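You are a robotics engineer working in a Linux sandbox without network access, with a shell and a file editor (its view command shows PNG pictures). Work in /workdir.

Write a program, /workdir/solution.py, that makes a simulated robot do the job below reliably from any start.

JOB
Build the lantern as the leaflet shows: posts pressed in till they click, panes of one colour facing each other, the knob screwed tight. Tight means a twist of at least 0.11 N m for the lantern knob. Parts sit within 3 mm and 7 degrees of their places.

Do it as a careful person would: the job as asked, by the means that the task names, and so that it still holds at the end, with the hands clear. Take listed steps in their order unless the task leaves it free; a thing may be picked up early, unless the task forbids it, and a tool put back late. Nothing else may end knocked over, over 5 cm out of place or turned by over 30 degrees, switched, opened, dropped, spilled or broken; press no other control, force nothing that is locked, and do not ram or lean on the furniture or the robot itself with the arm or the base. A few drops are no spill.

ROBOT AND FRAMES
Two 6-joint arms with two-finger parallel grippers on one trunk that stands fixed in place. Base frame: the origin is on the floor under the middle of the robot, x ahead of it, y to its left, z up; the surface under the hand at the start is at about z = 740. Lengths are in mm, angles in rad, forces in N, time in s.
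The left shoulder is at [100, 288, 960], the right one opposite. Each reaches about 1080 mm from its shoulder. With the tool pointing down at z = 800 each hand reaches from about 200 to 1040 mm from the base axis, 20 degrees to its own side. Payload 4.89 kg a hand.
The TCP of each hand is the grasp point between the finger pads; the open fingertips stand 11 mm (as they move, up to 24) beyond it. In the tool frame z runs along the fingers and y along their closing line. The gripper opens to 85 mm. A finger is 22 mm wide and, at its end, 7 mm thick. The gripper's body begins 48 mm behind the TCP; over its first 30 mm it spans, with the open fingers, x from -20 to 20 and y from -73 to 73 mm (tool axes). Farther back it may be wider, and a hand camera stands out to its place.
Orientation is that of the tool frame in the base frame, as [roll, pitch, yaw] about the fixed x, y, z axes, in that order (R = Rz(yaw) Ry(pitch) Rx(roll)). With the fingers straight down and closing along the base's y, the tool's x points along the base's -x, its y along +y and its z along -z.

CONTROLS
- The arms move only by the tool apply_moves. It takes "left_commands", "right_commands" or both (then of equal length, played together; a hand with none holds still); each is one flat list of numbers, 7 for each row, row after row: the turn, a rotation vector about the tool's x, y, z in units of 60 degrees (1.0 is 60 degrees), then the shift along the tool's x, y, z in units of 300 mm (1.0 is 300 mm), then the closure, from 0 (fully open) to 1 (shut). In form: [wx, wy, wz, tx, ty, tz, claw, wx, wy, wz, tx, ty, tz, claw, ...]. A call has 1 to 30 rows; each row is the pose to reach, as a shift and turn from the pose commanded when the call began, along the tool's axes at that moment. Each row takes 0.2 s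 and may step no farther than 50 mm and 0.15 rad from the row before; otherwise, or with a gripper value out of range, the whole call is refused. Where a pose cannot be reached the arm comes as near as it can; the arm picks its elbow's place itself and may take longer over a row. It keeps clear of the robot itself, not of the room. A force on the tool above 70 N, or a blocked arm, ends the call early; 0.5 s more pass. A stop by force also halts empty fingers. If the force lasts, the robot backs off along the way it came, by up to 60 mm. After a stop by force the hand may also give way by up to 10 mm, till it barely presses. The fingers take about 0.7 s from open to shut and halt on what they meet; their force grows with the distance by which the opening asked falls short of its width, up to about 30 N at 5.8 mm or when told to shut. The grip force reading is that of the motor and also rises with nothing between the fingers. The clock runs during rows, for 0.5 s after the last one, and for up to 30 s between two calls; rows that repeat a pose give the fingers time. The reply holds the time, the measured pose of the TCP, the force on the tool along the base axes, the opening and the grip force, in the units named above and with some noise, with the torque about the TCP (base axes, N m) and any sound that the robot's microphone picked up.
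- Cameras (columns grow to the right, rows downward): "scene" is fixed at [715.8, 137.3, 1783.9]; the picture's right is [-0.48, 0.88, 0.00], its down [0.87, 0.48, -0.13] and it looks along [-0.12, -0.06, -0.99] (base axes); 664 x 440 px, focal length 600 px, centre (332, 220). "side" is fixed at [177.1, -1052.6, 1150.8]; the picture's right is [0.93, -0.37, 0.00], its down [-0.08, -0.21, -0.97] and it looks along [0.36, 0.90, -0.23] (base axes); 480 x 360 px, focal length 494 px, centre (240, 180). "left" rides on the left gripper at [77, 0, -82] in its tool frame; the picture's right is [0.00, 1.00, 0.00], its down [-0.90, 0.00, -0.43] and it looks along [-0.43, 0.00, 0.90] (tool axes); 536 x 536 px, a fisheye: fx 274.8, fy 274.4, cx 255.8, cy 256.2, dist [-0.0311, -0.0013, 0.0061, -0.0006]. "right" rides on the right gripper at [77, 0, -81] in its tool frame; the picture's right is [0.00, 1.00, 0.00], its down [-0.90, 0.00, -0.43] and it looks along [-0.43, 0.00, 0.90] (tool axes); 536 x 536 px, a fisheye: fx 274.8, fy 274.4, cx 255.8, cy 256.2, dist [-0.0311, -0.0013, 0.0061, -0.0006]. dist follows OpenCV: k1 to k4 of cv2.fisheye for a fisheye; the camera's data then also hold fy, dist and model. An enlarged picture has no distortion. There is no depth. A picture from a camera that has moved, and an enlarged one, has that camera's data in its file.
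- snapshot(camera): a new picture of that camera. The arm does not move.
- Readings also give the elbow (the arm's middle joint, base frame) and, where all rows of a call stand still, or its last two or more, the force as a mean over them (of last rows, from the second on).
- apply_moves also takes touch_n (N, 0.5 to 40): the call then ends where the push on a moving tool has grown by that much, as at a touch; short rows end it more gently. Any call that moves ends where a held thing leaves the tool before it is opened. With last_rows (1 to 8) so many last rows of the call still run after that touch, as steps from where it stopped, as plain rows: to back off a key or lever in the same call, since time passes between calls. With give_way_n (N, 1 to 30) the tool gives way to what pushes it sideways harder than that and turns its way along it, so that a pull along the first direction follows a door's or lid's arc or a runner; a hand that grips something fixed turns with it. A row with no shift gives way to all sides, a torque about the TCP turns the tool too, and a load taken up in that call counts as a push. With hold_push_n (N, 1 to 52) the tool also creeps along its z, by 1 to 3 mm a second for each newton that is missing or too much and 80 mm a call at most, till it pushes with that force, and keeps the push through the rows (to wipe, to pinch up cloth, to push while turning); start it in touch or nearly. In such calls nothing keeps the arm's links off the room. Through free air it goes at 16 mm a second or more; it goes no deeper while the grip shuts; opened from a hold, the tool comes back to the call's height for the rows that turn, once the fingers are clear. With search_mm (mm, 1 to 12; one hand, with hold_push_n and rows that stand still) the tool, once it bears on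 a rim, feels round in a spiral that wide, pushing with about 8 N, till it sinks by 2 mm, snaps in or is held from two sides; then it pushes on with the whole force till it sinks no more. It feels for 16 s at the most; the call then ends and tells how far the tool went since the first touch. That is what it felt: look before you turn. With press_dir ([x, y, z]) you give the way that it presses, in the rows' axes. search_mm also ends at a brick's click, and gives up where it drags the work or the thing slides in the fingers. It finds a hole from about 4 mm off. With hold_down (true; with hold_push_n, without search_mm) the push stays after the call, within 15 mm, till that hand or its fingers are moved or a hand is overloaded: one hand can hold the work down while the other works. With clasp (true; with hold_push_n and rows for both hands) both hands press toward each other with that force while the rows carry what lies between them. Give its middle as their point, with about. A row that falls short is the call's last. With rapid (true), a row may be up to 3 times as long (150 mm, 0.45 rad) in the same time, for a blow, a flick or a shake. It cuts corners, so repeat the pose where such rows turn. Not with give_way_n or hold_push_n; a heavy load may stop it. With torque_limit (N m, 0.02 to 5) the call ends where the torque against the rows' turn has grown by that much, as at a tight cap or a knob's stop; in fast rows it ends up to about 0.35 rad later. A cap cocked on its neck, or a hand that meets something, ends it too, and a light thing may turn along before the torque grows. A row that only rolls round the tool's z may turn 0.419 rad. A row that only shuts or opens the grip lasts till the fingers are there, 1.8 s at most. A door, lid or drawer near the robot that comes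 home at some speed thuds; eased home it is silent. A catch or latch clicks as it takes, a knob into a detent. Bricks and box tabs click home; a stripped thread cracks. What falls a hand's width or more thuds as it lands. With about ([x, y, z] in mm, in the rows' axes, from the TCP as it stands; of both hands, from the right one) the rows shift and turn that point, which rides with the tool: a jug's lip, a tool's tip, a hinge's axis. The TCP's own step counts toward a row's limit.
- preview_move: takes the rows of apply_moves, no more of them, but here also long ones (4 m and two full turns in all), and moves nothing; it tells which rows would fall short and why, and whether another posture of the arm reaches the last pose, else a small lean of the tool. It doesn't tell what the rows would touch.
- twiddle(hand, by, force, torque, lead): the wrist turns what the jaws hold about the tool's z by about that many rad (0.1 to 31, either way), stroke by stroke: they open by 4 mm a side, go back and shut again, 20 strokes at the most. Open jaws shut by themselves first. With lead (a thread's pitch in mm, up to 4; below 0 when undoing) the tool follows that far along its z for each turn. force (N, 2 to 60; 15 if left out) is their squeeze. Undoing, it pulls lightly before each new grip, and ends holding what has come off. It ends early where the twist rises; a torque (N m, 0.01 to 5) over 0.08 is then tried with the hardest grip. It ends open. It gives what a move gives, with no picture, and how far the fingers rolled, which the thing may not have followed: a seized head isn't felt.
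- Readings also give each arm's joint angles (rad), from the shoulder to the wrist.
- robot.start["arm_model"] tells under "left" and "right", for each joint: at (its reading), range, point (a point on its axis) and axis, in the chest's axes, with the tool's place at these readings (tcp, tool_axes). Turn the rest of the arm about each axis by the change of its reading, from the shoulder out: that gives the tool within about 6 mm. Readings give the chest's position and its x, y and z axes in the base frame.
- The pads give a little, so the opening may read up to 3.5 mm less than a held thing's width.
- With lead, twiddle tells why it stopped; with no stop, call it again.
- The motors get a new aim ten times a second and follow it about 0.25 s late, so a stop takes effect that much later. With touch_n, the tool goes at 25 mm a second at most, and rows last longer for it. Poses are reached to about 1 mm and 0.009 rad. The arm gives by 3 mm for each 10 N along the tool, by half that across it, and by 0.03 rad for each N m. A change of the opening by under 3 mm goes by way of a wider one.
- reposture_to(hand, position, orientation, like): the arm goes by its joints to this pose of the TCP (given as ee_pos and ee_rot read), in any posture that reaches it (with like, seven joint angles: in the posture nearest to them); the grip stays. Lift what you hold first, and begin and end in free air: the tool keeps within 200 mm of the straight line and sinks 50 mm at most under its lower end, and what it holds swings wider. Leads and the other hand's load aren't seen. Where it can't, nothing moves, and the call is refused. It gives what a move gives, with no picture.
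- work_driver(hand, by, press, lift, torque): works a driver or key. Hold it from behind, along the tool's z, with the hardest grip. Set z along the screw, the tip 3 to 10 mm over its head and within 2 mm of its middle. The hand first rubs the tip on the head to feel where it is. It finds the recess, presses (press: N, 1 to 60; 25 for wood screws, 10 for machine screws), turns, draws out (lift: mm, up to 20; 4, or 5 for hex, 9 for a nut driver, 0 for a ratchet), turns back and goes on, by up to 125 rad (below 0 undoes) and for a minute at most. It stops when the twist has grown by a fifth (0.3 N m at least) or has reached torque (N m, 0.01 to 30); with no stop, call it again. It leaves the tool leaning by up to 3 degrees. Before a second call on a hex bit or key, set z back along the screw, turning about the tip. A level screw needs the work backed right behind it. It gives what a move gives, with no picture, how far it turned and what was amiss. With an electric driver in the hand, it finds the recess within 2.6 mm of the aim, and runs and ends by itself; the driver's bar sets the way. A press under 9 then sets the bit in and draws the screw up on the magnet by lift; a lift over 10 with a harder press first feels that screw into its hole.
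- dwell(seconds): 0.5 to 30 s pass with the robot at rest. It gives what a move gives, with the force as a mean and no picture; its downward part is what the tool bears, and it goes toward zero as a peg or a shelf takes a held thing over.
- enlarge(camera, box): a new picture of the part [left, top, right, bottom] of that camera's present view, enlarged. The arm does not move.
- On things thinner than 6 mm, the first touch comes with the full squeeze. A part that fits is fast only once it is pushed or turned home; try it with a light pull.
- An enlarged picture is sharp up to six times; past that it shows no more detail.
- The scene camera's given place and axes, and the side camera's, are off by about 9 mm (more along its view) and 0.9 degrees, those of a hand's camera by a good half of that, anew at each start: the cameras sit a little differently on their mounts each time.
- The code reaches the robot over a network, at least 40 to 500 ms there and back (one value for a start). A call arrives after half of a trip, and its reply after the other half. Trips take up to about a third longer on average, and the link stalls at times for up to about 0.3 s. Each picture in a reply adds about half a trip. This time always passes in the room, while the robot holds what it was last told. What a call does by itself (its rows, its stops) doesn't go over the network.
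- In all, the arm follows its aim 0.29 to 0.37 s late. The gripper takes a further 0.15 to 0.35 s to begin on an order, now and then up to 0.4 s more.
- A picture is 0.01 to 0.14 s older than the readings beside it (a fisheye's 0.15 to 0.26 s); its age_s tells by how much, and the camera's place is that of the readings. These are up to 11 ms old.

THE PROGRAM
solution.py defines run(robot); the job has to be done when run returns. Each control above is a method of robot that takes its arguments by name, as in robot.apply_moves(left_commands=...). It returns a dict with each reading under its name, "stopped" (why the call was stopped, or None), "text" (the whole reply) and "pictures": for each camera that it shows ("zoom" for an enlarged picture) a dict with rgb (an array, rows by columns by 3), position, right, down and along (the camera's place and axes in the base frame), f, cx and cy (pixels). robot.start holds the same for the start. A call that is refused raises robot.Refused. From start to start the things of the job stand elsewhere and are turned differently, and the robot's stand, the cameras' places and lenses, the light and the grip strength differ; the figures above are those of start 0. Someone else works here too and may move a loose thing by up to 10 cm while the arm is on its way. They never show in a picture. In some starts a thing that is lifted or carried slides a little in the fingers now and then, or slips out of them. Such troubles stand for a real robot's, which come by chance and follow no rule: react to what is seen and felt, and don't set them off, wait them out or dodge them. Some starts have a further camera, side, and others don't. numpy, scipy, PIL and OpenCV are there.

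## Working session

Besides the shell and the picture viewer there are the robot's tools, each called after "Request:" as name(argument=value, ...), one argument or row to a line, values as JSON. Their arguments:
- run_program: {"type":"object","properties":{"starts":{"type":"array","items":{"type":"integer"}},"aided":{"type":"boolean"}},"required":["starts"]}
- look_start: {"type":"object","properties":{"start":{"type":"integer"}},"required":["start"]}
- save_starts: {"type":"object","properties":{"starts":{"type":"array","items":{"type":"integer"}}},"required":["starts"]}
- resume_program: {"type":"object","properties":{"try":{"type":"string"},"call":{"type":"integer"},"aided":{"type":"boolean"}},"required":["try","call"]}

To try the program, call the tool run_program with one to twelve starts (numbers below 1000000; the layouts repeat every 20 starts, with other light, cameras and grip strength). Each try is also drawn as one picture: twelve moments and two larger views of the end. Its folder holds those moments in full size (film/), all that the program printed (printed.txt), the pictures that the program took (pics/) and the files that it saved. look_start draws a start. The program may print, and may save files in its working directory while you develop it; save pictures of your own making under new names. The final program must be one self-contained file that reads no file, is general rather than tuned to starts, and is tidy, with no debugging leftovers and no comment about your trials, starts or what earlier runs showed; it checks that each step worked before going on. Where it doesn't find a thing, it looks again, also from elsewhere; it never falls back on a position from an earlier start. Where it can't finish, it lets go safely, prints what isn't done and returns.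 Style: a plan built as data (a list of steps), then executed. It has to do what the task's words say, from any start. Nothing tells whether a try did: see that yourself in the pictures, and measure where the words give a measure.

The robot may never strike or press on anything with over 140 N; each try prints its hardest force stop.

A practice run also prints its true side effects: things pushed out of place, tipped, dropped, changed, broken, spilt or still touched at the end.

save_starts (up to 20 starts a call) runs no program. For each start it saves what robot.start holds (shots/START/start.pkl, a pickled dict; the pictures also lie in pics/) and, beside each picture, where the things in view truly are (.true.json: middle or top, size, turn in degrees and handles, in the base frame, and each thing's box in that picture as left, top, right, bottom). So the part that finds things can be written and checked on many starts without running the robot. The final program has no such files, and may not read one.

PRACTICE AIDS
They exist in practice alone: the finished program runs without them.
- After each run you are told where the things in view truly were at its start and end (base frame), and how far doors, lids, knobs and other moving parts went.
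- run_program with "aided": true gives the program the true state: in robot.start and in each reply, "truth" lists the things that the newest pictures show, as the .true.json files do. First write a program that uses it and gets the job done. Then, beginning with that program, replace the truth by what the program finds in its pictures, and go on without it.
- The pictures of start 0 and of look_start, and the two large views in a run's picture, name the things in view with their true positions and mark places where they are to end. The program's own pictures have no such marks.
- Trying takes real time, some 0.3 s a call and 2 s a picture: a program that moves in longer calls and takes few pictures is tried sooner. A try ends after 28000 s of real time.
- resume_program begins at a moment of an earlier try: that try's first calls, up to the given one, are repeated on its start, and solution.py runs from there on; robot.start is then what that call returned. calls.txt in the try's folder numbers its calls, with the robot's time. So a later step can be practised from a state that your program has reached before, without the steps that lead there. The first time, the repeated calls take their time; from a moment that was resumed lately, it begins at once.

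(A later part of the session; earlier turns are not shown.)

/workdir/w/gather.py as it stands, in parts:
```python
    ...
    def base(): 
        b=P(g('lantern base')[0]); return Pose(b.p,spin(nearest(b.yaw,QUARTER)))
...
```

Request:
run_program(
  starts=[132,133,134,135,136,137,138,139,140,141,142,143],
)

```text
start 132: the program ran to its end; ended at 966 s after 414 calls; force stops 0; side effects: none; picture: runs/046_start132/film.png
truly, at the start (base frame, mm): lantern base middle [478.0, -74.0, 755.0], turned 80.0 degrees; candle dish middle [316.0, 42.0, 748.0], turned 24.0 degrees; beeswax candle middle [597.0, -116.0, 769.0], turned 81.0 degrees; orange pane middle [468.0, 238.0, 794.0], turned -109.0 degrees; orange pane middle [555.0, 208.0, 794.0], turned -109.0 degrees; green pane middle [511.0, 223.0, 794.0], turned -109.0 degrees; green pane middle [598.0, 194.0, 794.0], turned -109.0 degrees; lantern frame middle [526.0, -272.0, 746.0], turned 36.0 degrees; lantern hood middle [358.0, -353.0, 769.0], turned 168.0 degrees; lantern post middle [518.0, 59.0, 806.0], turned -94.0 degrees; lantern post middle [564.0, 55.0, 806.0], turned -94.0 degrees; lantern post middle [610.0, 52.0, 806.0], turned -94.0 degrees; lantern post middle [656.0, 48.0, 806.0], turned -94.0 degrees; lantern knob middle [340.0, -58.0, 754.0], turned -156.0 degrees; lantern leaflet middle [800.0, -128.0, 873.0], turned -88.0 degrees; post holder middle [587.0, 54.0, 748.0], turned -4.0 degrees
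truly, at the end (base frame, mm): lantern base middle [477.0, -75.0, 755.0], turned 80.0 degrees; candle dish middle [476.0, -75.0, 774.0], turned -8.0 degrees; beeswax candle middle [477.0, -76.0, 799.0], turned 51.0 degrees; orange pane middle [524.0, -84.0, 815.0], turned 80.0 degrees; orange pane middle [430.0, -67.0, 815.0], turned 80.0 degrees; green pane middle [468.0, -122.0, 815.0], turned 170.0 degrees; green pane middle [485.0, -28.0, 815.0], turned 170.0 degrees; lantern frame middle [476.0, -74.0, 873.0], turned -10.0 degrees; lantern hood middle [476.0, -74.0, 900.0], turned 169.0 degrees; lantern post middle [516.0, -130.0, 816.0], turned -101.0 degrees; lantern post middle [532.0, -36.0, 816.0], turned -100.0 degrees; lantern post middle [421.0, -114.0, 816.0], turned -100.0 degrees; lantern post middle [438.0, -19.0, 816.0], turned -101.0 degrees; lantern knob middle [476.0, -74.0, 933.0], turned 179.0 degrees; carousel vane middle [484.0, -473.0, 763.0], turned 90.0 degrees; carousel vane middle [436.0, -473.0, 763.0], turned 90.0 degrees
lay the knob within reach: the knob slipped out of the fingers
The knob is tight at 0.23 N m.
The lantern is built.

start 133: the program ran to its end; ended at 730 s after 354 calls; force stops 0; side effects: none; picture: runs/046_start133/film.png
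truly, at the start (base frame, mm): lantern base middle [732.0, -1.0, 755.0], turned -162.0 degrees; candle dish middle [504.0, -141.0, 748.0], turned 0.0 degrees; beeswax candle middle [737.0, -332.0, 769.0], turned 91.0 degrees; orange pane middle [562.0, 231.0, 794.0], turned -64.0 degrees; orange pane middle [645.0, 270.0, 794.0], turned -64.0 degrees; green pane middle [603.0, 251.0, 794.0], turned -64.0 degrees; green pane middle [686.0, 290.0, 794.0], turned -64.0 degrees; lantern frame middle [660.0, -222.0, 746.0], turned -97.0 degrees; lantern hood middle [555.0, 0.0, 769.0], turned -76.0 degrees; lantern post middle [590.0, 130.0, 806.0], turned -91.0 degrees; lantern post middle [636.0, 129.0, 806.0], turned -91.0 degrees; lantern post middle [682.0, 128.0, 806.0], turned -91.0 degrees; lantern post middle [728.0, 127.0, 806.0], turned -91.0 degrees; lantern knob middle [539.0, -214.0, 754.0], turned -119.0 degrees; pane holder middle [624.0, 261.0, 752.0], turned 26.0 degrees; post holder middle [659.0, 129.0, 748.0], turned -1.0 degrees
truly, at the end (base frame, mm): lantern base middle [731.0, 0.0, 755.0], turned -161.0 degrees; candle dish middle [730.0, 0.0, 774.0], turned -1.0 degrees; beeswax candle middle [731.0, 0.0, 799.0], turned 130.0 degrees; orange pane middle [777.0, 16.0, 815.0], turned -71.0 degrees; orange pane middle [686.0, -16.0, 815.0], turned -71.0 degrees; green pane middle [746.0, -46.0, 815.0], turned 19.0 degrees; green pane middle [716.0, 46.0, 815.0], turned 19.0 degrees; lantern frame middle [731.0, 0.0, 873.0], turned -72.0 degrees; lantern hood middle [731.0, 0.0, 900.0], turned -73.0 degrees; lantern post middle [792.0, -30.0, 816.0], turned -71.0 degrees; lantern post middle [761.0, 61.0, 816.0], turned -71.0 degrees;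 lantern post middle [701.0, -61.0, 816.0], turned -71.0 degrees; lantern post middle [670.0, 30.0, 816.0], turned -161.0 degrees; lantern knob middle [731.0, 0.0, 933.0], turned -102.0 degrees; carousel vane middle [538.0, -423.0, 763.0], turned 90.0 degrees; carousel vane middle [586.0, -423.0, 763.0], turned 90.0 degrees
The knob is tight at 0.27 N m.
The lantern is built.

start 134: the program ran to its end; ended at 778 s after 348 calls; force stops 0; side effects: none; picture: runs/046_start134/film.png
truly, at the start (base frame, mm): lantern base middle [612.0, -79.0, 755.0], turned -8.0 degrees; candle dish middle [392.0, -69.0, 748.0], turned -39.0 degrees; beeswax candle middle [370.0, -202.0, 769.0], turned -125.0 degrees; orange pane middle [340.0, 186.0, 794.0], turned -78.0 degrees; orange pane middle [430.0, 205.0, 794.0], turned -78.0 degrees; green pane middle [385.0, 196.0, 794.0], turned -78.0 degrees; green pane middle [475.0, 215.0, 794.0], turned -78.0 degrees; lantern frame middle [608.0, -304.0, 746.0], turned 12.0 degrees; lantern hood middle [413.0, -366.0, 769.0], turned 97.0 degrees; lantern post middle [517.0, 43.0, 806.0], turned -84.0 degrees; lantern post middle [563.0, 48.0, 806.0], turned -84.0 degrees; lantern post middle [608.0, 53.0, 806.0], turned -84.0 degrees; lantern post middle [654.0, 58.0, 806.0], turned -84.0 degrees; lantern knob middle [453.0, -182.0, 754.0], turned -120.0 degrees; lantern leaflet middle [823.0, -61.0, 873.0], turned -89.0 degrees; post holder middle [586.0, 51.0, 748.0], turned 6.0 degrees
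truly, at the end (base frame, mm): lantern base middle [611.0, -81.0, 755.0], turned -7.0 degrees; candle dish middle [611.0, -81.0, 774.0], turned -65.0 degrees; beeswax candle middle [611.0, -82.0, 799.0], turned -153.0 degrees; orange pane middle [564.0, -75.0, 815.0], turned -98.0 degrees; orange pane middle [659.0, -87.0, 815.0], turned -97.0 degrees; green pane middle [605.0, -129.0, 815.0], turned 173.0 degrees; green pane middle [618.0, -33.0, 815.0], turned -8.0 degrees; lantern frame middle [612.0, -81.0, 873.0], turned -8.0 degrees; lantern hood middle [612.0, -81.0, 900.0], turned 81.0 degrees; lantern post middle [653.0, -135.0, 816.0], turned -98.0 degrees; lantern post middle [665.0, -40.0, 816.0], turned -97.0 degrees; lantern post middle [558.0, -123.0, 816.0], turned -98.0 degrees; lantern post middle [570.0, -27.0, 816.0], turned -97.0 degrees; lantern knob middle [612.0, -81.0, 933.0], turned -149.0 degrees; carousel vane middle [484.0, -473.0, 763.0], turned 90.0 degrees; carousel vane middle [436.0, -473.0, 763.0], turned 90.0 degrees
The knob is tight at 0.18 N m.
The lantern is built.

start 135: the program ran to its end; ended at 699 s after 354 calls; force stops 0; side effects: none; picture: runs/046_start135/film.png
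truly, at the start (base frame, mm): lantern base middle [709.0, 23.0, 755.0], turned -91.0 degrees; candle dish middle [521.0, 77.0, 748.0], turned -17.0 degrees; beeswax candle middle [469.0, -58.0, 769.0], turned 63.0 degrees; orange pane middle [507.0, 313.0, 794.0], turned -83.0 degrees; orange pane middle [599.0, 324.0, 794.0], turned -83.0 degrees; green pane middle [553.0, 318.0, 794.0], turned -83.0 degrees; green pane middle [645.0, 329.0, 794.0], turned -83.0 degrees; lantern frame middle [764.0, -204.0, 746.0], turned -83.0 degrees; lantern hood middle [555.0, -20.0, 769.0], turned 179.0 degrees; lantern post middle [589.0, 162.0, 806.0], turned -73.0 degrees; lantern post middle [633.0, 175.0, 806.0], turned -73.0 degrees; lantern post middle [677.0, 189.0, 806.0], turned -73.0 degrees; lantern post middle [721.0, 203.0, 806.0], turned -73.0 degrees; lantern knob middle [595.0, -284.0, 754.0], turned 167.0 degrees; pane holder middle [576.0, 321.0, 752.0], turned 7.0 degrees; post holder middle [655.0, 182.0, 748.0], turned 17.0 degrees
truly, at the end (base frame, mm): lantern base middle [709.0, 23.0, 755.0], turned -91.0 degrees; candle dish middle [709.0, 23.0, 774.0], turned -99.0 degrees; beeswax candle middle [709.0, 23.0, 799.0], turned 41.0 degrees; orange pane middle [662.0, 25.0, 815.0], turned -91.0 degrees; orange pane middle [758.0, 22.0, 815.0], turned -91.0 degrees; green pane middle [708.0, -24.0, 815.0], turned -1.0 degrees; green pane middle [710.0, 72.0, 815.0], turned -1.0 degrees; lantern frame middle [709.0, 23.0, 873.0], turned -92.0 degrees; lantern hood middle [709.0, 23.0, 900.0], turned 177.0 degrees; lantern post middle [756.0, -26.0, 816.0], turned -91.0 degrees; lantern post middle [758.0, 70.0, 816.0], turned -91.0 degrees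; lantern post middle [660.0, -24.0, 816.0], turned -91.0 degrees; lantern post middle [662.0, 72.0, 816.0], turned -91.0 degrees; lantern knob middle [709.0, 23.0, 933.0], turned 123.0 degrees; carousel vane middle [538.0, -373.0, 763.0], turned 90.0 degrees; carousel vane middle [586.0, -373.0, 763.0], turned 90.0 degrees
The knob is tight at 0.29 N m.
The lantern is built.

start 136: the program ran to its end; ended at 759 s after 368 calls; force stops 0; side effects: none; picture: runs/046_start136/film.png
truly, at the start (base frame, mm): lantern base middle [736.0, -7.0, 755.0], turned -41.0 degrees; candle dish middle [467.0, 25.0, 748.0], turned -38.0 degrees; beeswax candle middle [560.0, -81.0, 769.0], turned 147.0 degrees; orange pane middle [549.0, 220.0, 794.0], turned -79.0 degrees; orange pane middle [640.0, 238.0, 794.0], turned -79.0 degrees; green pane middle [595.0, 229.0, 794.0], turned -79.0 degrees; green pane middle [685.0, 247.0, 794.0], turned -79.0 degrees; lantern frame middle [758.0, -244.0, 746.0], turned -110.0 degrees; lantern hood middle [573.0, -183.0, 769.0], turned 122.0 degrees; lantern post middle [599.0, 125.0, 806.0], turned -90.0 degrees; lantern post middle [645.0, 125.0, 806.0], turned -90.0 degrees; lantern post middle [691.0, 125.0, 806.0], turned -90.0 degrees; lantern post middle [737.0, 125.0, 806.0], turned -90.0 degrees; lantern knob middle [453.0, -170.0, 754.0], turned -85.0 degrees; pane holder middle [617.0, 234.0, 752.0], turned 11.0 degrees; post holder middle [668.0, 125.0, 748.0], turned 0.0 degrees
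truly, at the end (base frame, mm): lantern base middle [735.0, -4.0, 755.0], turned -41.0 degrees; candle dish middle [735.0, -4.0, 774.0], turned -57.0 degrees; beeswax candle middle [734.0, -4.0, 799.0], turned 166.0 degrees; orange pane middle [772.0, -35.0, 815.0], turned 49.0 degrees; orange pane middle [699.0, 27.0, 815.0], turned 50.0 degrees; green pane middle [704.0, -40.0, 815.0], turned -41.0 degrees; green pane middle [766.0, 32.0, 815.0], turned -41.0 degrees; lantern frame middle [735.0, -4.0, 873.0], turned -41.0 degrees; lantern hood middle [735.0, -4.0, 900.0], turned 138.0 degrees; lantern post middle [740.0, -72.0, 816.0], turned -130.0 degrees; lantern post middle [803.0, 1.0, 816.0], turned -130.0 degrees; lantern post middle [668.0, -10.0, 816.0], turned -131.0 degrees; lantern post middle [730.0, 63.0, 816.0], turned -130.0 degrees; lantern knob middle [735.0, -4.0, 933.0], turned -56.0 degrees; carousel vane middle [538.0, -423.0, 763.0], turned 90.0 degrees; carousel vane middle [586.0, -423.0, 763.0], turned 90.0 degrees
The knob is tight at 0.20 N m.
The lantern is built.

start 137: the program ran to its end; ended at 716 s after 358 calls; force stops 0; side effects: none; picture: runs/046_start137/film.png
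truly, at the start (base frame, mm): lantern base middle [628.0, -55.0, 755.0], turned -92.0 degrees; candle dish middle [814.0, -93.0, 748.0], turned -125.0 degrees; beeswax candle middle [518.0, 102.0, 769.0], turned -99.0 degrees; orange pane middle [635.0, 207.0, 794.0], turned -72.0 degrees; orange pane middle [722.0, 235.0, 794.0], turned -72.0 degrees; green pane middle [678.0, 221.0, 794.0], turned -72.0 degrees; green pane middle [766.0, 249.0, 794.0], turned -72.0 degrees; lantern frame middle [744.0, -280.0, 746.0], turned 65.0 degrees; lantern hood middle [473.0, -71.0, 769.0], turned -7.0 degrees; lantern post middle [630.0, 79.0, 806.0], turned -98.0 degrees; lantern post middle [676.0, 72.0, 806.0], turned -98.0 degrees; lantern post middle [721.0, 66.0, 806.0], turned -98.0 degrees; lantern post middle [767.0, 59.0, 806.0], turned -98.0 degrees; lantern knob middle [465.0, -351.0, 754.0], turned 66.0 degrees; pane holder middle [700.0, 228.0, 752.0], turned 18.0 degrees; carousel vane middle [634.0, -473.0, 763.0], turned 90.0 degrees
truly, at the end (base frame, mm): lantern base middle [627.0, -56.0, 755.0], turned -92.0 degrees; candle dish middle [627.0, -55.0, 774.0], turned -126.0 degrees; beeswax candle middle [627.0, -55.0, 799.0], turned -121.0 degrees; orange pane middle [676.0, -57.0, 815.0], turned -92.0 degrees; orange pane middle [579.0, -54.0, 815.0], turned -92.0 degrees; green pane middle [625.0, -104.0, 815.0], turned -2.0 degrees; green pane middle [629.0, -8.0, 815.0], turned -2.0 degrees; lantern frame middle [627.0, -56.0, 873.0], turned 87.0 degrees; lantern hood middle [627.0, -56.0, 900.0], turned -4.0 degrees; lantern post middle [673.0, -105.0, 816.0], turned -92.0 degrees; lantern post middle [677.0, -9.0, 816.0], turned -92.0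 degrees; lantern post middle [578.0, -102.0, 816.0], turned -93.0 degrees; lantern post middle [581.0, -6.0, 816.0], turned -92.0 degrees; lantern knob middle [627.0, -56.0, 933.0], turned 61.0 degrees; carousel vane middle [538.0, -473.0, 763.0], turned 90.0 degrees; carousel vane middle [586.0, -473.0, 763.0], turned 90.0 degrees
The knob is tight at 0.28 N m.
The lantern is built.

start 138: the program ran to its end; ended at 710 s after 359 calls; force stops 0; side effects: none; picture: runs/046_start138/film.png
truly, at the start (base frame, mm): lantern base middle [343.0, -87.0, 755.0], turned -4.0 degrees; candle dish middle [402.0, 145.0, 748.0], turned -47.0 degrees; beeswax candle middle [305.0, -213.0, 769.0], turned 133.0 degrees; orange pane middle [501.0, 182.0, 794.0], turned -68.0 degrees; orange pane middle [586.0, 217.0, 794.0], turned -68.0 degrees; green pane middle [544.0, 199.0, 794.0], turned -68.0 degrees; green pane middle [629.0, 234.0, 794.0], turned -68.0 degrees; lantern frame middle [681.0, -306.0, 746.0], turned -167.0 degrees; lantern hood middle [371.0, -338.0, 769.0], turned 33.0 degrees; lantern post middle [471.0, -7.0, 806.0], turned -114.0 degrees; lantern post middle [513.0, -26.0, 806.0], turned -114.0 degrees; lantern post middle [555.0, -45.0, 806.0], turned -114.0 degrees; lantern post middle [597.0, -64.0, 806.0], turned -114.0 degrees; lantern knob middle [486.0, -139.0, 754.0], turned -112.0 degrees; post holder middle [534.0, -36.0, 748.0], turned -24.0 degrees; pane holder middle [565.0, 208.0, 752.0], turned 22.0 degrees
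truly, at the end (base frame, mm): lantern base middle [342.0, -88.0, 755.0], turned -4.0 degrees; candle dish middle [341.0, -88.0, 774.0], turned -71.0 degrees; beeswax candle middle [341.0, -87.0, 799.0], turned 108.0 degrees; orange pane middle [390.0, -91.0, 815.0], turned -94.0 degrees; orange pane middle [293.0, -84.0, 815.0], turned -94.0 degrees; green pane middle [338.0, -136.0, 815.0], turned -4.0 degrees; green pane middle [345.0, -40.0, 815.0], turned -4.0 degrees; lantern frame middle [342.0, -88.0, 873.0], turned 176.0 degrees; lantern hood middle [342.0, -88.0, 900.0], turned -4.0 degrees; lantern post middle [386.0, -139.0, 816.0], turned -94.0 degrees; lantern post middle [393.0, -43.0, 816.0], turned -94.0 degrees; lantern post middle [290.0, -132.0, 816.0], turned -95.0 degrees; lantern post middle [297.0, -36.0, 816.0], turned -94.0 degrees; lantern knob middle [342.0, -88.0, 933.0], turned -153.0 degrees; carousel vane middle [484.0, -473.0, 763.0], turned 90.0 degrees; carousel vane middle [436.0, -473.0, 763.0], turned 90.0 degrees
The knob is tight at 0.16 N m.
The lantern is built.

start 139: the program ran to its end; ended at 722 s after 335 calls; force stops 0; side effects: none; picture: runs/046_start139/film.png
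truly, at the start (base frame, mm): lantern base middle [481.0, 7.0, 755.0], turned -85.0 degrees; candle dish middle [647.0, 22.0, 748.0], turned 136.0 degrees; beeswax candle middle [343.0, 112.0, 769.0], turned -14.0 degrees; orange pane middle [448.0, 286.0, 794.0], turned -98.0 degrees; orange pane middle [539.0, 273.0, 794.0], turned -98.0 degrees; green pane middle [493.0, 280.0, 794.0], turned -98.0 degrees; green pane middle [584.0, 267.0, 794.0], turned -98.0 degrees; lantern frame middle [551.0, -286.0, 746.0], turned 171.0 degrees; lantern hood middle [342.0, -301.0, 769.0], turned 12.0 degrees; lantern post middle [443.0, 122.0, 806.0], turned -80.0 degrees; lantern post middle [489.0, 129.0, 806.0], turned -80.0 degrees; lantern post middle [534.0, 137.0, 806.0], turned -80.0 degrees; lantern post middle [579.0, 145.0, 806.0], turned -80.0 degrees; lantern knob middle [499.0, -133.0, 754.0], turned -120.0 degrees; lantern leaflet middle [806.0, -25.0, 873.0], turned -90.0 degrees; pane holder middle [516.0, 276.0, 752.0], turned -8.0 degrees
truly, at the end (base frame, mm): lantern base middle [480.0, 7.0, 755.0], turned -85.0 degrees; candle dish middle [479.0, 6.0, 774.0], turned 121.0 degrees; beeswax candle middle [480.0, 6.0, 799.0], turned -29.0 degrees; orange pane middle [528.0, 11.0, 815.0], turned 95.0 degrees; orange pane middle [433.0, 2.0, 815.0], turned 95.0 degrees; green pane middle [484.0, -41.0, 815.0], turned -175.0 degrees; green pane middle [475.0, 54.0, 815.0], turned -175.0 degrees; lantern frame middle [480.0, 7.0, 873.0], turned -174.0 degrees; lantern hood middle [480.0, 7.0, 900.0], turned 5.0 degrees; lantern post middle [532.0, -37.0, 816.0], turned -85.0 degrees; lantern post middle [523.0, 59.0, 816.0], turned -84.0 degrees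; lantern post middle [437.0, -46.0, 816.0], turned -85.0 degrees; lantern post middle [428.0, 50.0, 816.0], turned -84.0 degrees; lantern knob middle [480.0, 7.0, 933.0], turned -170.0 degrees; carousel vane middle [484.0, -423.0, 763.0], turned 90.0 degrees; carousel vane middle [436.0, -423.0, 763.0], turned 90.0 degrees
The knob is tight at 0.17 N m.
The lantern is built.

start 140: the program ran to its end; ended at 762 s after 357 calls; force stops 0; side effects: none; picture: runs/046_start140/film.png
truly, at the start (base frame, mm): lantern base middle [663.0, 15.0, 755.0], turned -5.0 degrees; candle dish middle [485.0, 212.0, 748.0], turned -102.0 degrees; beeswax candle middle [478.0, 70.0, 769.0], turned -143.0 degrees; orange pane middle [602.0, 303.0, 794.0], turned -77.0 degrees; orange pane middle [691.0, 324.0, 794.0], turned -77.0 degrees; green pane middle [646.0, 314.0, 794.0], turned -77.0 degrees; green pane middle [736.0, 335.0, 794.0], turned -77.0 degrees; lantern frame middle [648.0, -160.0, 746.0], turned -25.0 degrees; lantern hood middle [482.0, -75.0, 769.0], turned 62.0 degrees; lantern post middle [612.0, 152.0, 806.0], turned -82.0 degrees; lantern post middle [658.0, 158.0, 806.0], turned -82.0 degrees; lantern post middle [703.0, 165.0, 806.0], turned -82.0 degrees; lantern post middle [749.0, 171.0, 806.0], turned -82.0 degrees; lantern knob middle [731.0, -291.0, 754.0], turned 136.0 degrees; pane holder middle [669.0, 319.0, 752.0], turned 13.0 degrees; post holder middle [680.0, 162.0, 748.0], turned 8.0 degrees
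truly, at the end (base frame, mm): lantern base middle [663.0, 16.0, 755.0], turned -5.0 degrees; candle dish middle [663.0, 16.0, 774.0], turned -85.0 degrees; beeswax candle middle [662.0, 16.0, 799.0], turned -127.0 degrees; orange pane middle [711.0, 12.0, 815.0], turned -95.0 degrees; orange pane middle [616.0, 19.0, 815.0], turned -95.0 degrees; green pane middle [658.0, -32.0, 815.0], turned -5.0 degrees; green pane middle [666.0, 64.0, 815.0], turned -5.0 degrees; lantern frame middle [663.0, 16.0, 873.0], turned -95.0 degrees; lantern hood middle [663.0, 16.0, 900.0], turned 84.0 degrees; lantern post middle [707.0, -36.0, 816.0], turned -95.0 degrees; lantern post middle [715.0, 59.0, 816.0], turned -95.0 degrees; lantern post middle [611.0, -28.0, 816.0], turned -95.0 degrees; lantern post middle [619.0, 67.0, 816.0], turned -95.0 degrees; lantern knob middle [663.0, 16.0, 933.0], turned 171.0 degrees; carousel vane middle [538.0, -373.0, 763.0], turned 90.0 degrees; carousel vane middle [586.0, -373.0, 763.0], turned 90.0 degrees
The knob is tight at 0.16 N m.
The lantern is built.

start 141: the program ran to its end; ended at 864 s after 364 calls; force stops 0; side effects: none; picture: runs/046_start141/film.png
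truly, at the start (base frame, mm): lantern base middle [598.0, 111.0, 755.0], turned 77.0 degrees; candle dish middle [741.0, 114.0, 748.0], turned 38.0 degrees; beeswax candle middle [466.0, 155.0, 769.0], turned -125.0 degrees; orange pane middle [545.0, 396.0, 794.0], turned -104.0 degrees; orange pane middle [634.0, 374.0, 794.0], turned -104.0 degrees; green pane middle [589.0, 385.0, 794.0], turned -104.0 degrees; green pane middle [679.0, 363.0, 794.0], turned -104.0 degrees; lantern frame middle [751.0, -125.0, 746.0], turned 69.0 degrees; lantern hood middle [496.0, -81.0, 769.0], turned -120.0 degrees; lantern post middle [508.0, 257.0, 806.0], turned -99.0 degrees; lantern post middle [554.0, 250.0, 806.0], turned -99.0 degrees; lantern post middle [599.0, 242.0, 806.0], turned -99.0 degrees; lantern post middle [645.0, 235.0, 806.0], turned -99.0 degrees; lantern knob middle [486.0, -216.0, 754.0], turned -50.0 degrees; pane holder middle [612.0, 380.0, 752.0], turned -14.0 degrees; post holder middle [577.0, 246.0, 748.0], turned -9.0 degrees
truly, at the end (base frame, mm): lantern base middle [597.0, 111.0, 755.0], turned 77.0 degrees; candle dish middle [596.0, 111.0, 774.0], turned 47.0 degrees; beeswax candle middle [596.0, 112.0, 799.0], turned -118.0 degrees; orange pane middle [549.0, 122.0, 815.0], turned -103.0 degrees; orange pane middle [643.0, 101.0, 815.0], turned -103.0 degrees; green pane middle [586.0, 64.0, 815.0], turned 167.0 degrees; green pane middle [606.0, 158.0, 815.0], turned 167.0 degrees; lantern frame middle [597.0, 112.0, 873.0], turned 77.0 degrees; lantern hood middle [597.0, 112.0, 900.0], turned -104.0 degrees; lantern post middle [633.0, 54.0, 816.0], turned -102.0 degrees; lantern post middle [654.0, 147.0, 816.0], turned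 -103.0 degrees; lantern post middle [539.0, 75.0, 816.0], turned -103.0 degrees; lantern post middle [560.0, 168.0, 816.0], turned -102.0 degrees; lantern knob middle [597.0, 112.0, 933.0], turned -81.0 degrees; carousel vane middle [538.0, -323.0, 763.0], turned 90.0 degrees; carousel vane middle [586.0, -323.0, 763.0], turned 90.0 degrees
set the dish into the ring: the dish is not between the fingers
The knob is tight at 0.18 N m.
The lantern is built.

start 142: the program ran to its end; ended at 766 s after 364 calls; force stops 0; side effects: none; picture: runs/046_start142/film.png
truly, at the start (base frame, mm): lantern base middle [668.0, 35.0, 755.0], turned -81.0 degrees; candle dish middle [804.0, 66.0, 748.0], turned 45.0 degrees; beeswax candle middle [515.0, 170.0, 769.0], turned 65.0 degrees; orange pane middle [610.0, 309.0, 794.0], turned -74.0 degrees; orange pane middle [699.0, 335.0, 794.0], turned -74.0 degrees; green pane middle [654.0, 322.0, 794.0], turned -74.0 degrees; green pane middle [743.0, 348.0, 794.0], turned -74.0 degrees; lantern frame middle [752.0, -195.0, 746.0], turned -116.0 degrees; lantern hood middle [537.0, -122.0, 769.0], turned 86.0 degrees; lantern post middle [664.0, 163.0, 806.0], turned -96.0 degrees; lantern post middle [710.0, 159.0, 806.0], turned -96.0 degrees; lantern post middle [756.0, 154.0, 806.0], turned -96.0 degrees; lantern post middle [801.0, 149.0, 806.0], turned -96.0 degrees; lantern knob middle [557.0, 33.0, 754.0], turned -3.0 degrees; pane holder middle [677.0, 329.0, 752.0], turned 16.0 degrees; post holder middle [733.0, 156.0, 748.0], turned -6.0 degrees
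truly, at the end (base frame, mm): lantern base middle [666.0, 36.0, 755.0], turned -80.0 degrees; candle dish middle [666.0, 36.0, 774.0], turned 12.0 degrees; beeswax candle middle [666.0, 35.0, 799.0], turned 94.0 degrees; orange pane middle [713.0, 45.0, 815.0], turned -80.0 degrees; orange pane middle [619.0, 28.0, 815.0], turned -80.0 degrees; green pane middle [675.0, -10.0, 815.0], turned 10.0 degrees; green pane middle [658.0, 84.0, 815.0], turned 10.0 degrees; lantern frame middle [666.0, 36.0, 873.0], turned -80.0 degrees; lantern hood middle [666.0, 36.0, 900.0], turned 99.0 degrees; lantern post middle [722.0, -3.0, 816.0], turned -80.0 degrees; lantern post middle [705.0, 92.0, 816.0], turned -80.0 degrees; lantern post middle [627.0, -19.0, 816.0], turned -80.0 degrees; lantern post middle [611.0, 75.0, 816.0], turned -80.0 degrees; lantern knob middle [666.0, 36.0, 933.0], turned 26.0 degrees; carousel vane middle [538.0, -373.0, 763.0], turned 90.0 degrees; carousel vane middle [586.0, -373.0, 763.0], turned 90.0 degrees
set the hood into the frame: the hood slipped out of the fingers
The knob is tight at 0.17 N m.
The lantern is built.

start 143: the program ran to its end; ended at 811 s after 374 calls; force stops 0; side effects: none; picture: runs/046_start143/film.png
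truly, at the start (base frame, mm): lantern base middle [729.0, 74.0, 755.0], turned 25.0 degrees; candle dish middle [564.0, 122.0, 748.0], turned -12.0 degrees; beeswax candle middle [484.0, 169.0, 769.0], turned 112.0 degrees; orange pane middle [597.0, 326.0, 794.0], turned -54.0 degrees; orange pane middle [672.0, 380.0, 794.0], turned -54.0 degrees; green pane middle [634.0, 353.0, 794.0], turned -54.0 degrees; green pane middle [709.0, 406.0, 794.0], turned -54.0 degrees; lantern frame middle [669.0, -185.0, 746.0], turned 98.0 degrees; lantern hood middle [496.0, -24.0, 769.0], turned -15.0 degrees; lantern post middle [599.0, 234.0, 806.0], turned -90.0 degrees; lantern post middle [645.0, 234.0, 806.0], turned -90.0 degrees; lantern post middle [691.0, 234.0, 806.0], turned -90.0 degrees; lantern post middle [737.0, 234.0, 806.0], turned -90.0 degrees; lantern knob middle [497.0, -178.0, 754.0], turned 142.0 degrees; pane holder middle [653.0, 366.0, 752.0], turned 36.0 degrees; post holder middle [668.0, 234.0, 748.0], turned 0.0 degrees
truly, at the end (base frame, mm): lantern base middle [727.0, 74.0, 755.0], turned 25.0 degrees; candle dish middle [727.0, 74.0, 774.0], turned 35.0 degrees; beeswax candle middle [726.0, 73.0, 799.0], turned 154.0 degrees; orange pane middle [771.0, 95.0, 815.0], turned -65.0 degrees; orange pane middle [684.0, 54.0, 815.0], turned -65.0 degrees; green pane middle [748.0, 31.0, 815.0], turned 25.0 degrees; green pane middle [706.0, 118.0, 815.0], turned 25.0 degrees; lantern frame middle [728.0, 74.0, 873.0], turned -155.0 degrees; lantern hood middle [728.0, 74.0, 900.0], turned 24.0 degrees; lantern post middle [791.0, 51.0, 816.0], turned -65.0 degrees; lantern post middle [750.0, 138.0, 816.0], turned -65.0 degrees;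 lantern post middle [704.0, 10.0, 816.0], turned -65.0 degrees; lantern post middle [663.0, 97.0, 816.0], turned -65.0 degrees; lantern knob middle [728.0, 74.0, 933.0], turned -145.0 degrees; carousel vane middle [538.0, -323.0, 763.0], turned 90.0 degrees; carousel vane middle [586.0, -323.0, 763.0], turned 90.0 degrees
screw the knob tight: the knob is not between the fingers
The knob is tight at 0.21 N m.
The lantern is built.
```

```bash
cd /workdir && cmp solution.py keep/final_045.py && cmp solution.py runs/046_start143/solution.py && echo "same as tested" && grep -n -i -E "truth|debug|imwrite|open\(|pickle|TODO" solution.py; python3 - <<'EOF'
import numpy as np
# true end states copied from the run's reply: base(x,y,yaw); dish; candle; panes o,o,g,g (x,y,yaw); frame; hood; posts; knob
E={132:[(477,-75,80),(476,-75),(477,-76),(524,-84,80),(430,-67,80),(468,-122,170),(485,-28,170),(476,-74,-10),(476,-74,169),(516,-130,-101),(532,-36,-100),(421,-114,-100),(438,-19,-101),(476,-74)],
133:[(731,0,-161),(730,0),(731,0),(777,16,-71),(686,-16,-71),(746,-46,19),(716,46,19),(731,0,-72),(731,0,-73),(792,-30,-71),(761,61,-71),(701,-61,-71),(670,30,-161),(731,0)],
134:[(611,-81,-7),(611,-81),(611,-82),(564,-75,-98),(659,-87,-97),(605,-129,173),(618,-33,-8),(612,-81,-8),(612,-81,81),(653,-135,-98),(665,-40,-97),(558,-123,-98),(570,-27,-97),(612,-81)],
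135:[(709,23,-91),(709,23),(709,23),(662,25,-91),(758,22,-91),(708,-24,-1),(710,72,-1),(709,23,-92),(709,23,177),(756,-26,-91),(758,70,-91),(660,-24,-91),(662,72,-91),(709,23)],
136:[(735,-4,-41),(735,-4),(734,-4),(772,-35,49),(699,27,50),(704,-40,-41),(766,32,-41),(735,-4,-41),(735,-4,138),(740,-72,-130),(803,1,-130),(668,-10,-131),(730,63,-130),(735,-4)],
137:[(627,-56,-92),(627,-55),(627,-55),(676,-57,-92),(579,-54,-92),(625,-104,-2),(629,-8,-2),(627,-56,87),(627,-56,-4),(673,-105,-92),(677,-9,-92),(578,-102,-93),(581,-6,-92),(627,-56)],
138:[(342,-88,-4),(341,-88),(341,-87),(390,-91,-94),(293,-84,-94),(338,-136,-4),(345,-40,-4),(342,-88,176),(342,-88,-4),(386,-139,-94),(393,-43,-94),(290,-132,-95),(297,-36,-94),(342,-88)],
139:[(480,7,-85),(479,6),(480,6),(528,11,95),(433,2,95),(484,-41,-175),(475,54,-175),(480,7,-174),(480,7,5),(532,-37,-85),(523,59,-84),(437,-46,-85),(428,50,-84),(480,7)],
140:[(663,16,-5),(663,16),(662,16),(711,12,-95),(616,19,-95),(658,-32,-5),(666,64,-5),(663,16,-95),(663,16,84),(707,-36,-95),(715,59,-95),(611,-28,-95),(619,67,-95),(663,16)],
141:[(597,111,77),(596,111),(596,112),(549,122,-103),(643,101,-103),(586,64,167),(606,158,167),(597,112,77),(597,112,-104),(633,54,-102),(654,147,-103),(539,75,-103),(560,168,-102),(597,112)],
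142:[(666,36,-80),(666,36),(666,35),(713,45,-80),(619,28,-80),(675,-10,10),(658,84,10),(666,36,-80),(666,36,99),(722,-3,-80),(705,92,-80),(627,-19,-80),(611,75,-80),(666,36)],
143:[(727,74,25),(727,74),(726,73),(771,95,-65),(684,54,-65),(748,31,25),(706,118,25),(728,74,-155),(728,74,24),(791,51,-65),(750,138,-65),(704,10,-65),(663,97,-65),(728,74)]}
for s,L in E.items():
    bx,by,a=L[0]; c,n=np.cos(np.radians(a)),np.sin(np.radians(a))
    P=np.array([[c*(p[0]-bx)+n*(p[1]-by),-n*(p[0]-bx)+c*(p[1]-by)] for p in L[1:]]); G=np.round(P/48)*48
    ang=max(abs((p[2]-a+45)%90-45) for p in L[1:] if len(p)==3)
    print(s,'max off %.1f mm'%np.hypot(*(P-G).T).max(),'max turn',ang,'facing',not (G[2]+G[3]).any() and not (G[4]+G[5]).any())
EOF
```

```text
same as tested
132 max off 1.4 mm max turn 1 facing True
133 max off 1.0 mm max turn 2 facing True
134 max off 1.2 mm max turn 2 facing True
135 max off 1.5 mm max turn 2 facing True
136 max off 1.5 mm max turn 1 facing True
137 max off 1.2 mm max turn 2 facing True
138 max off 1.4 mm max turn 1 facing True
139 max off 1.4 mm max turn 1 facing True
140 max off 1.4 mm max turn 1 facing True
141 max off 1.8 mm max turn 1 facing True
142 max off 1.4 mm max turn 1 facing True
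143 max off 1.4 mm max turn 1 facing True
```

View /workdir/runs/046_start142/film.png

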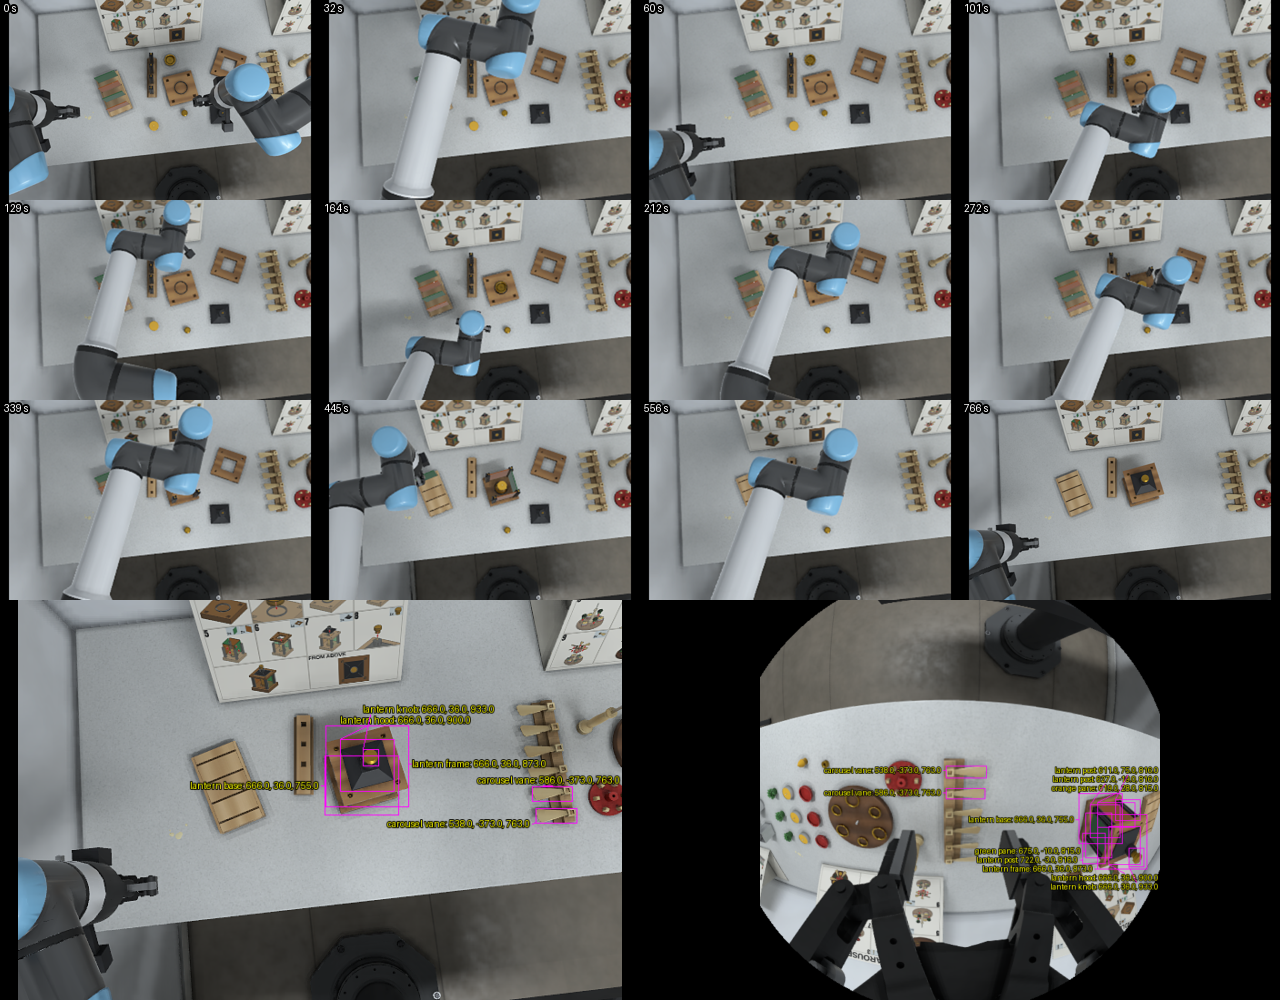

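View /workdir/runs/046_start132/film.png

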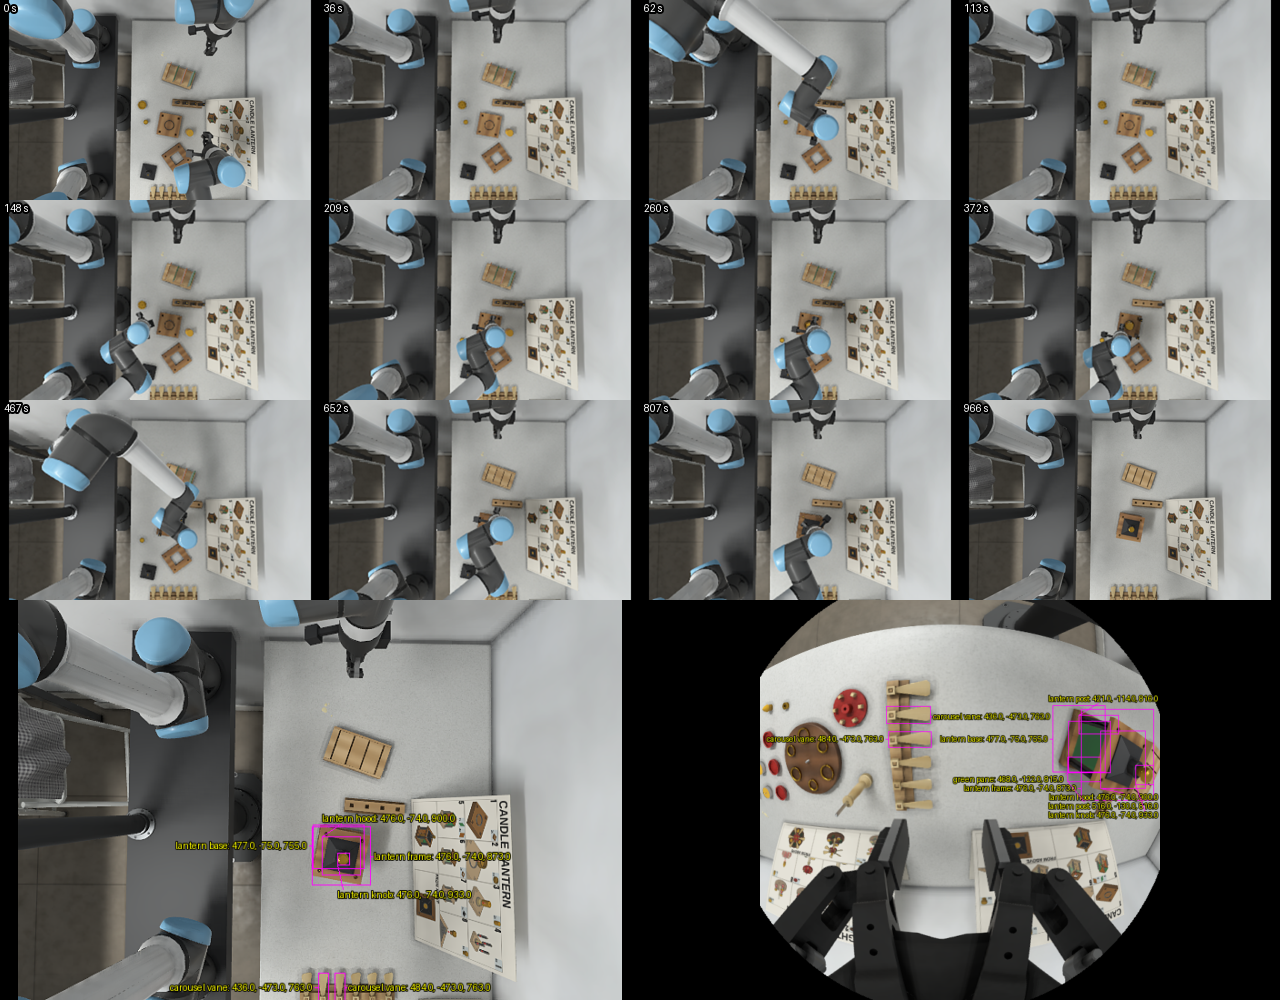

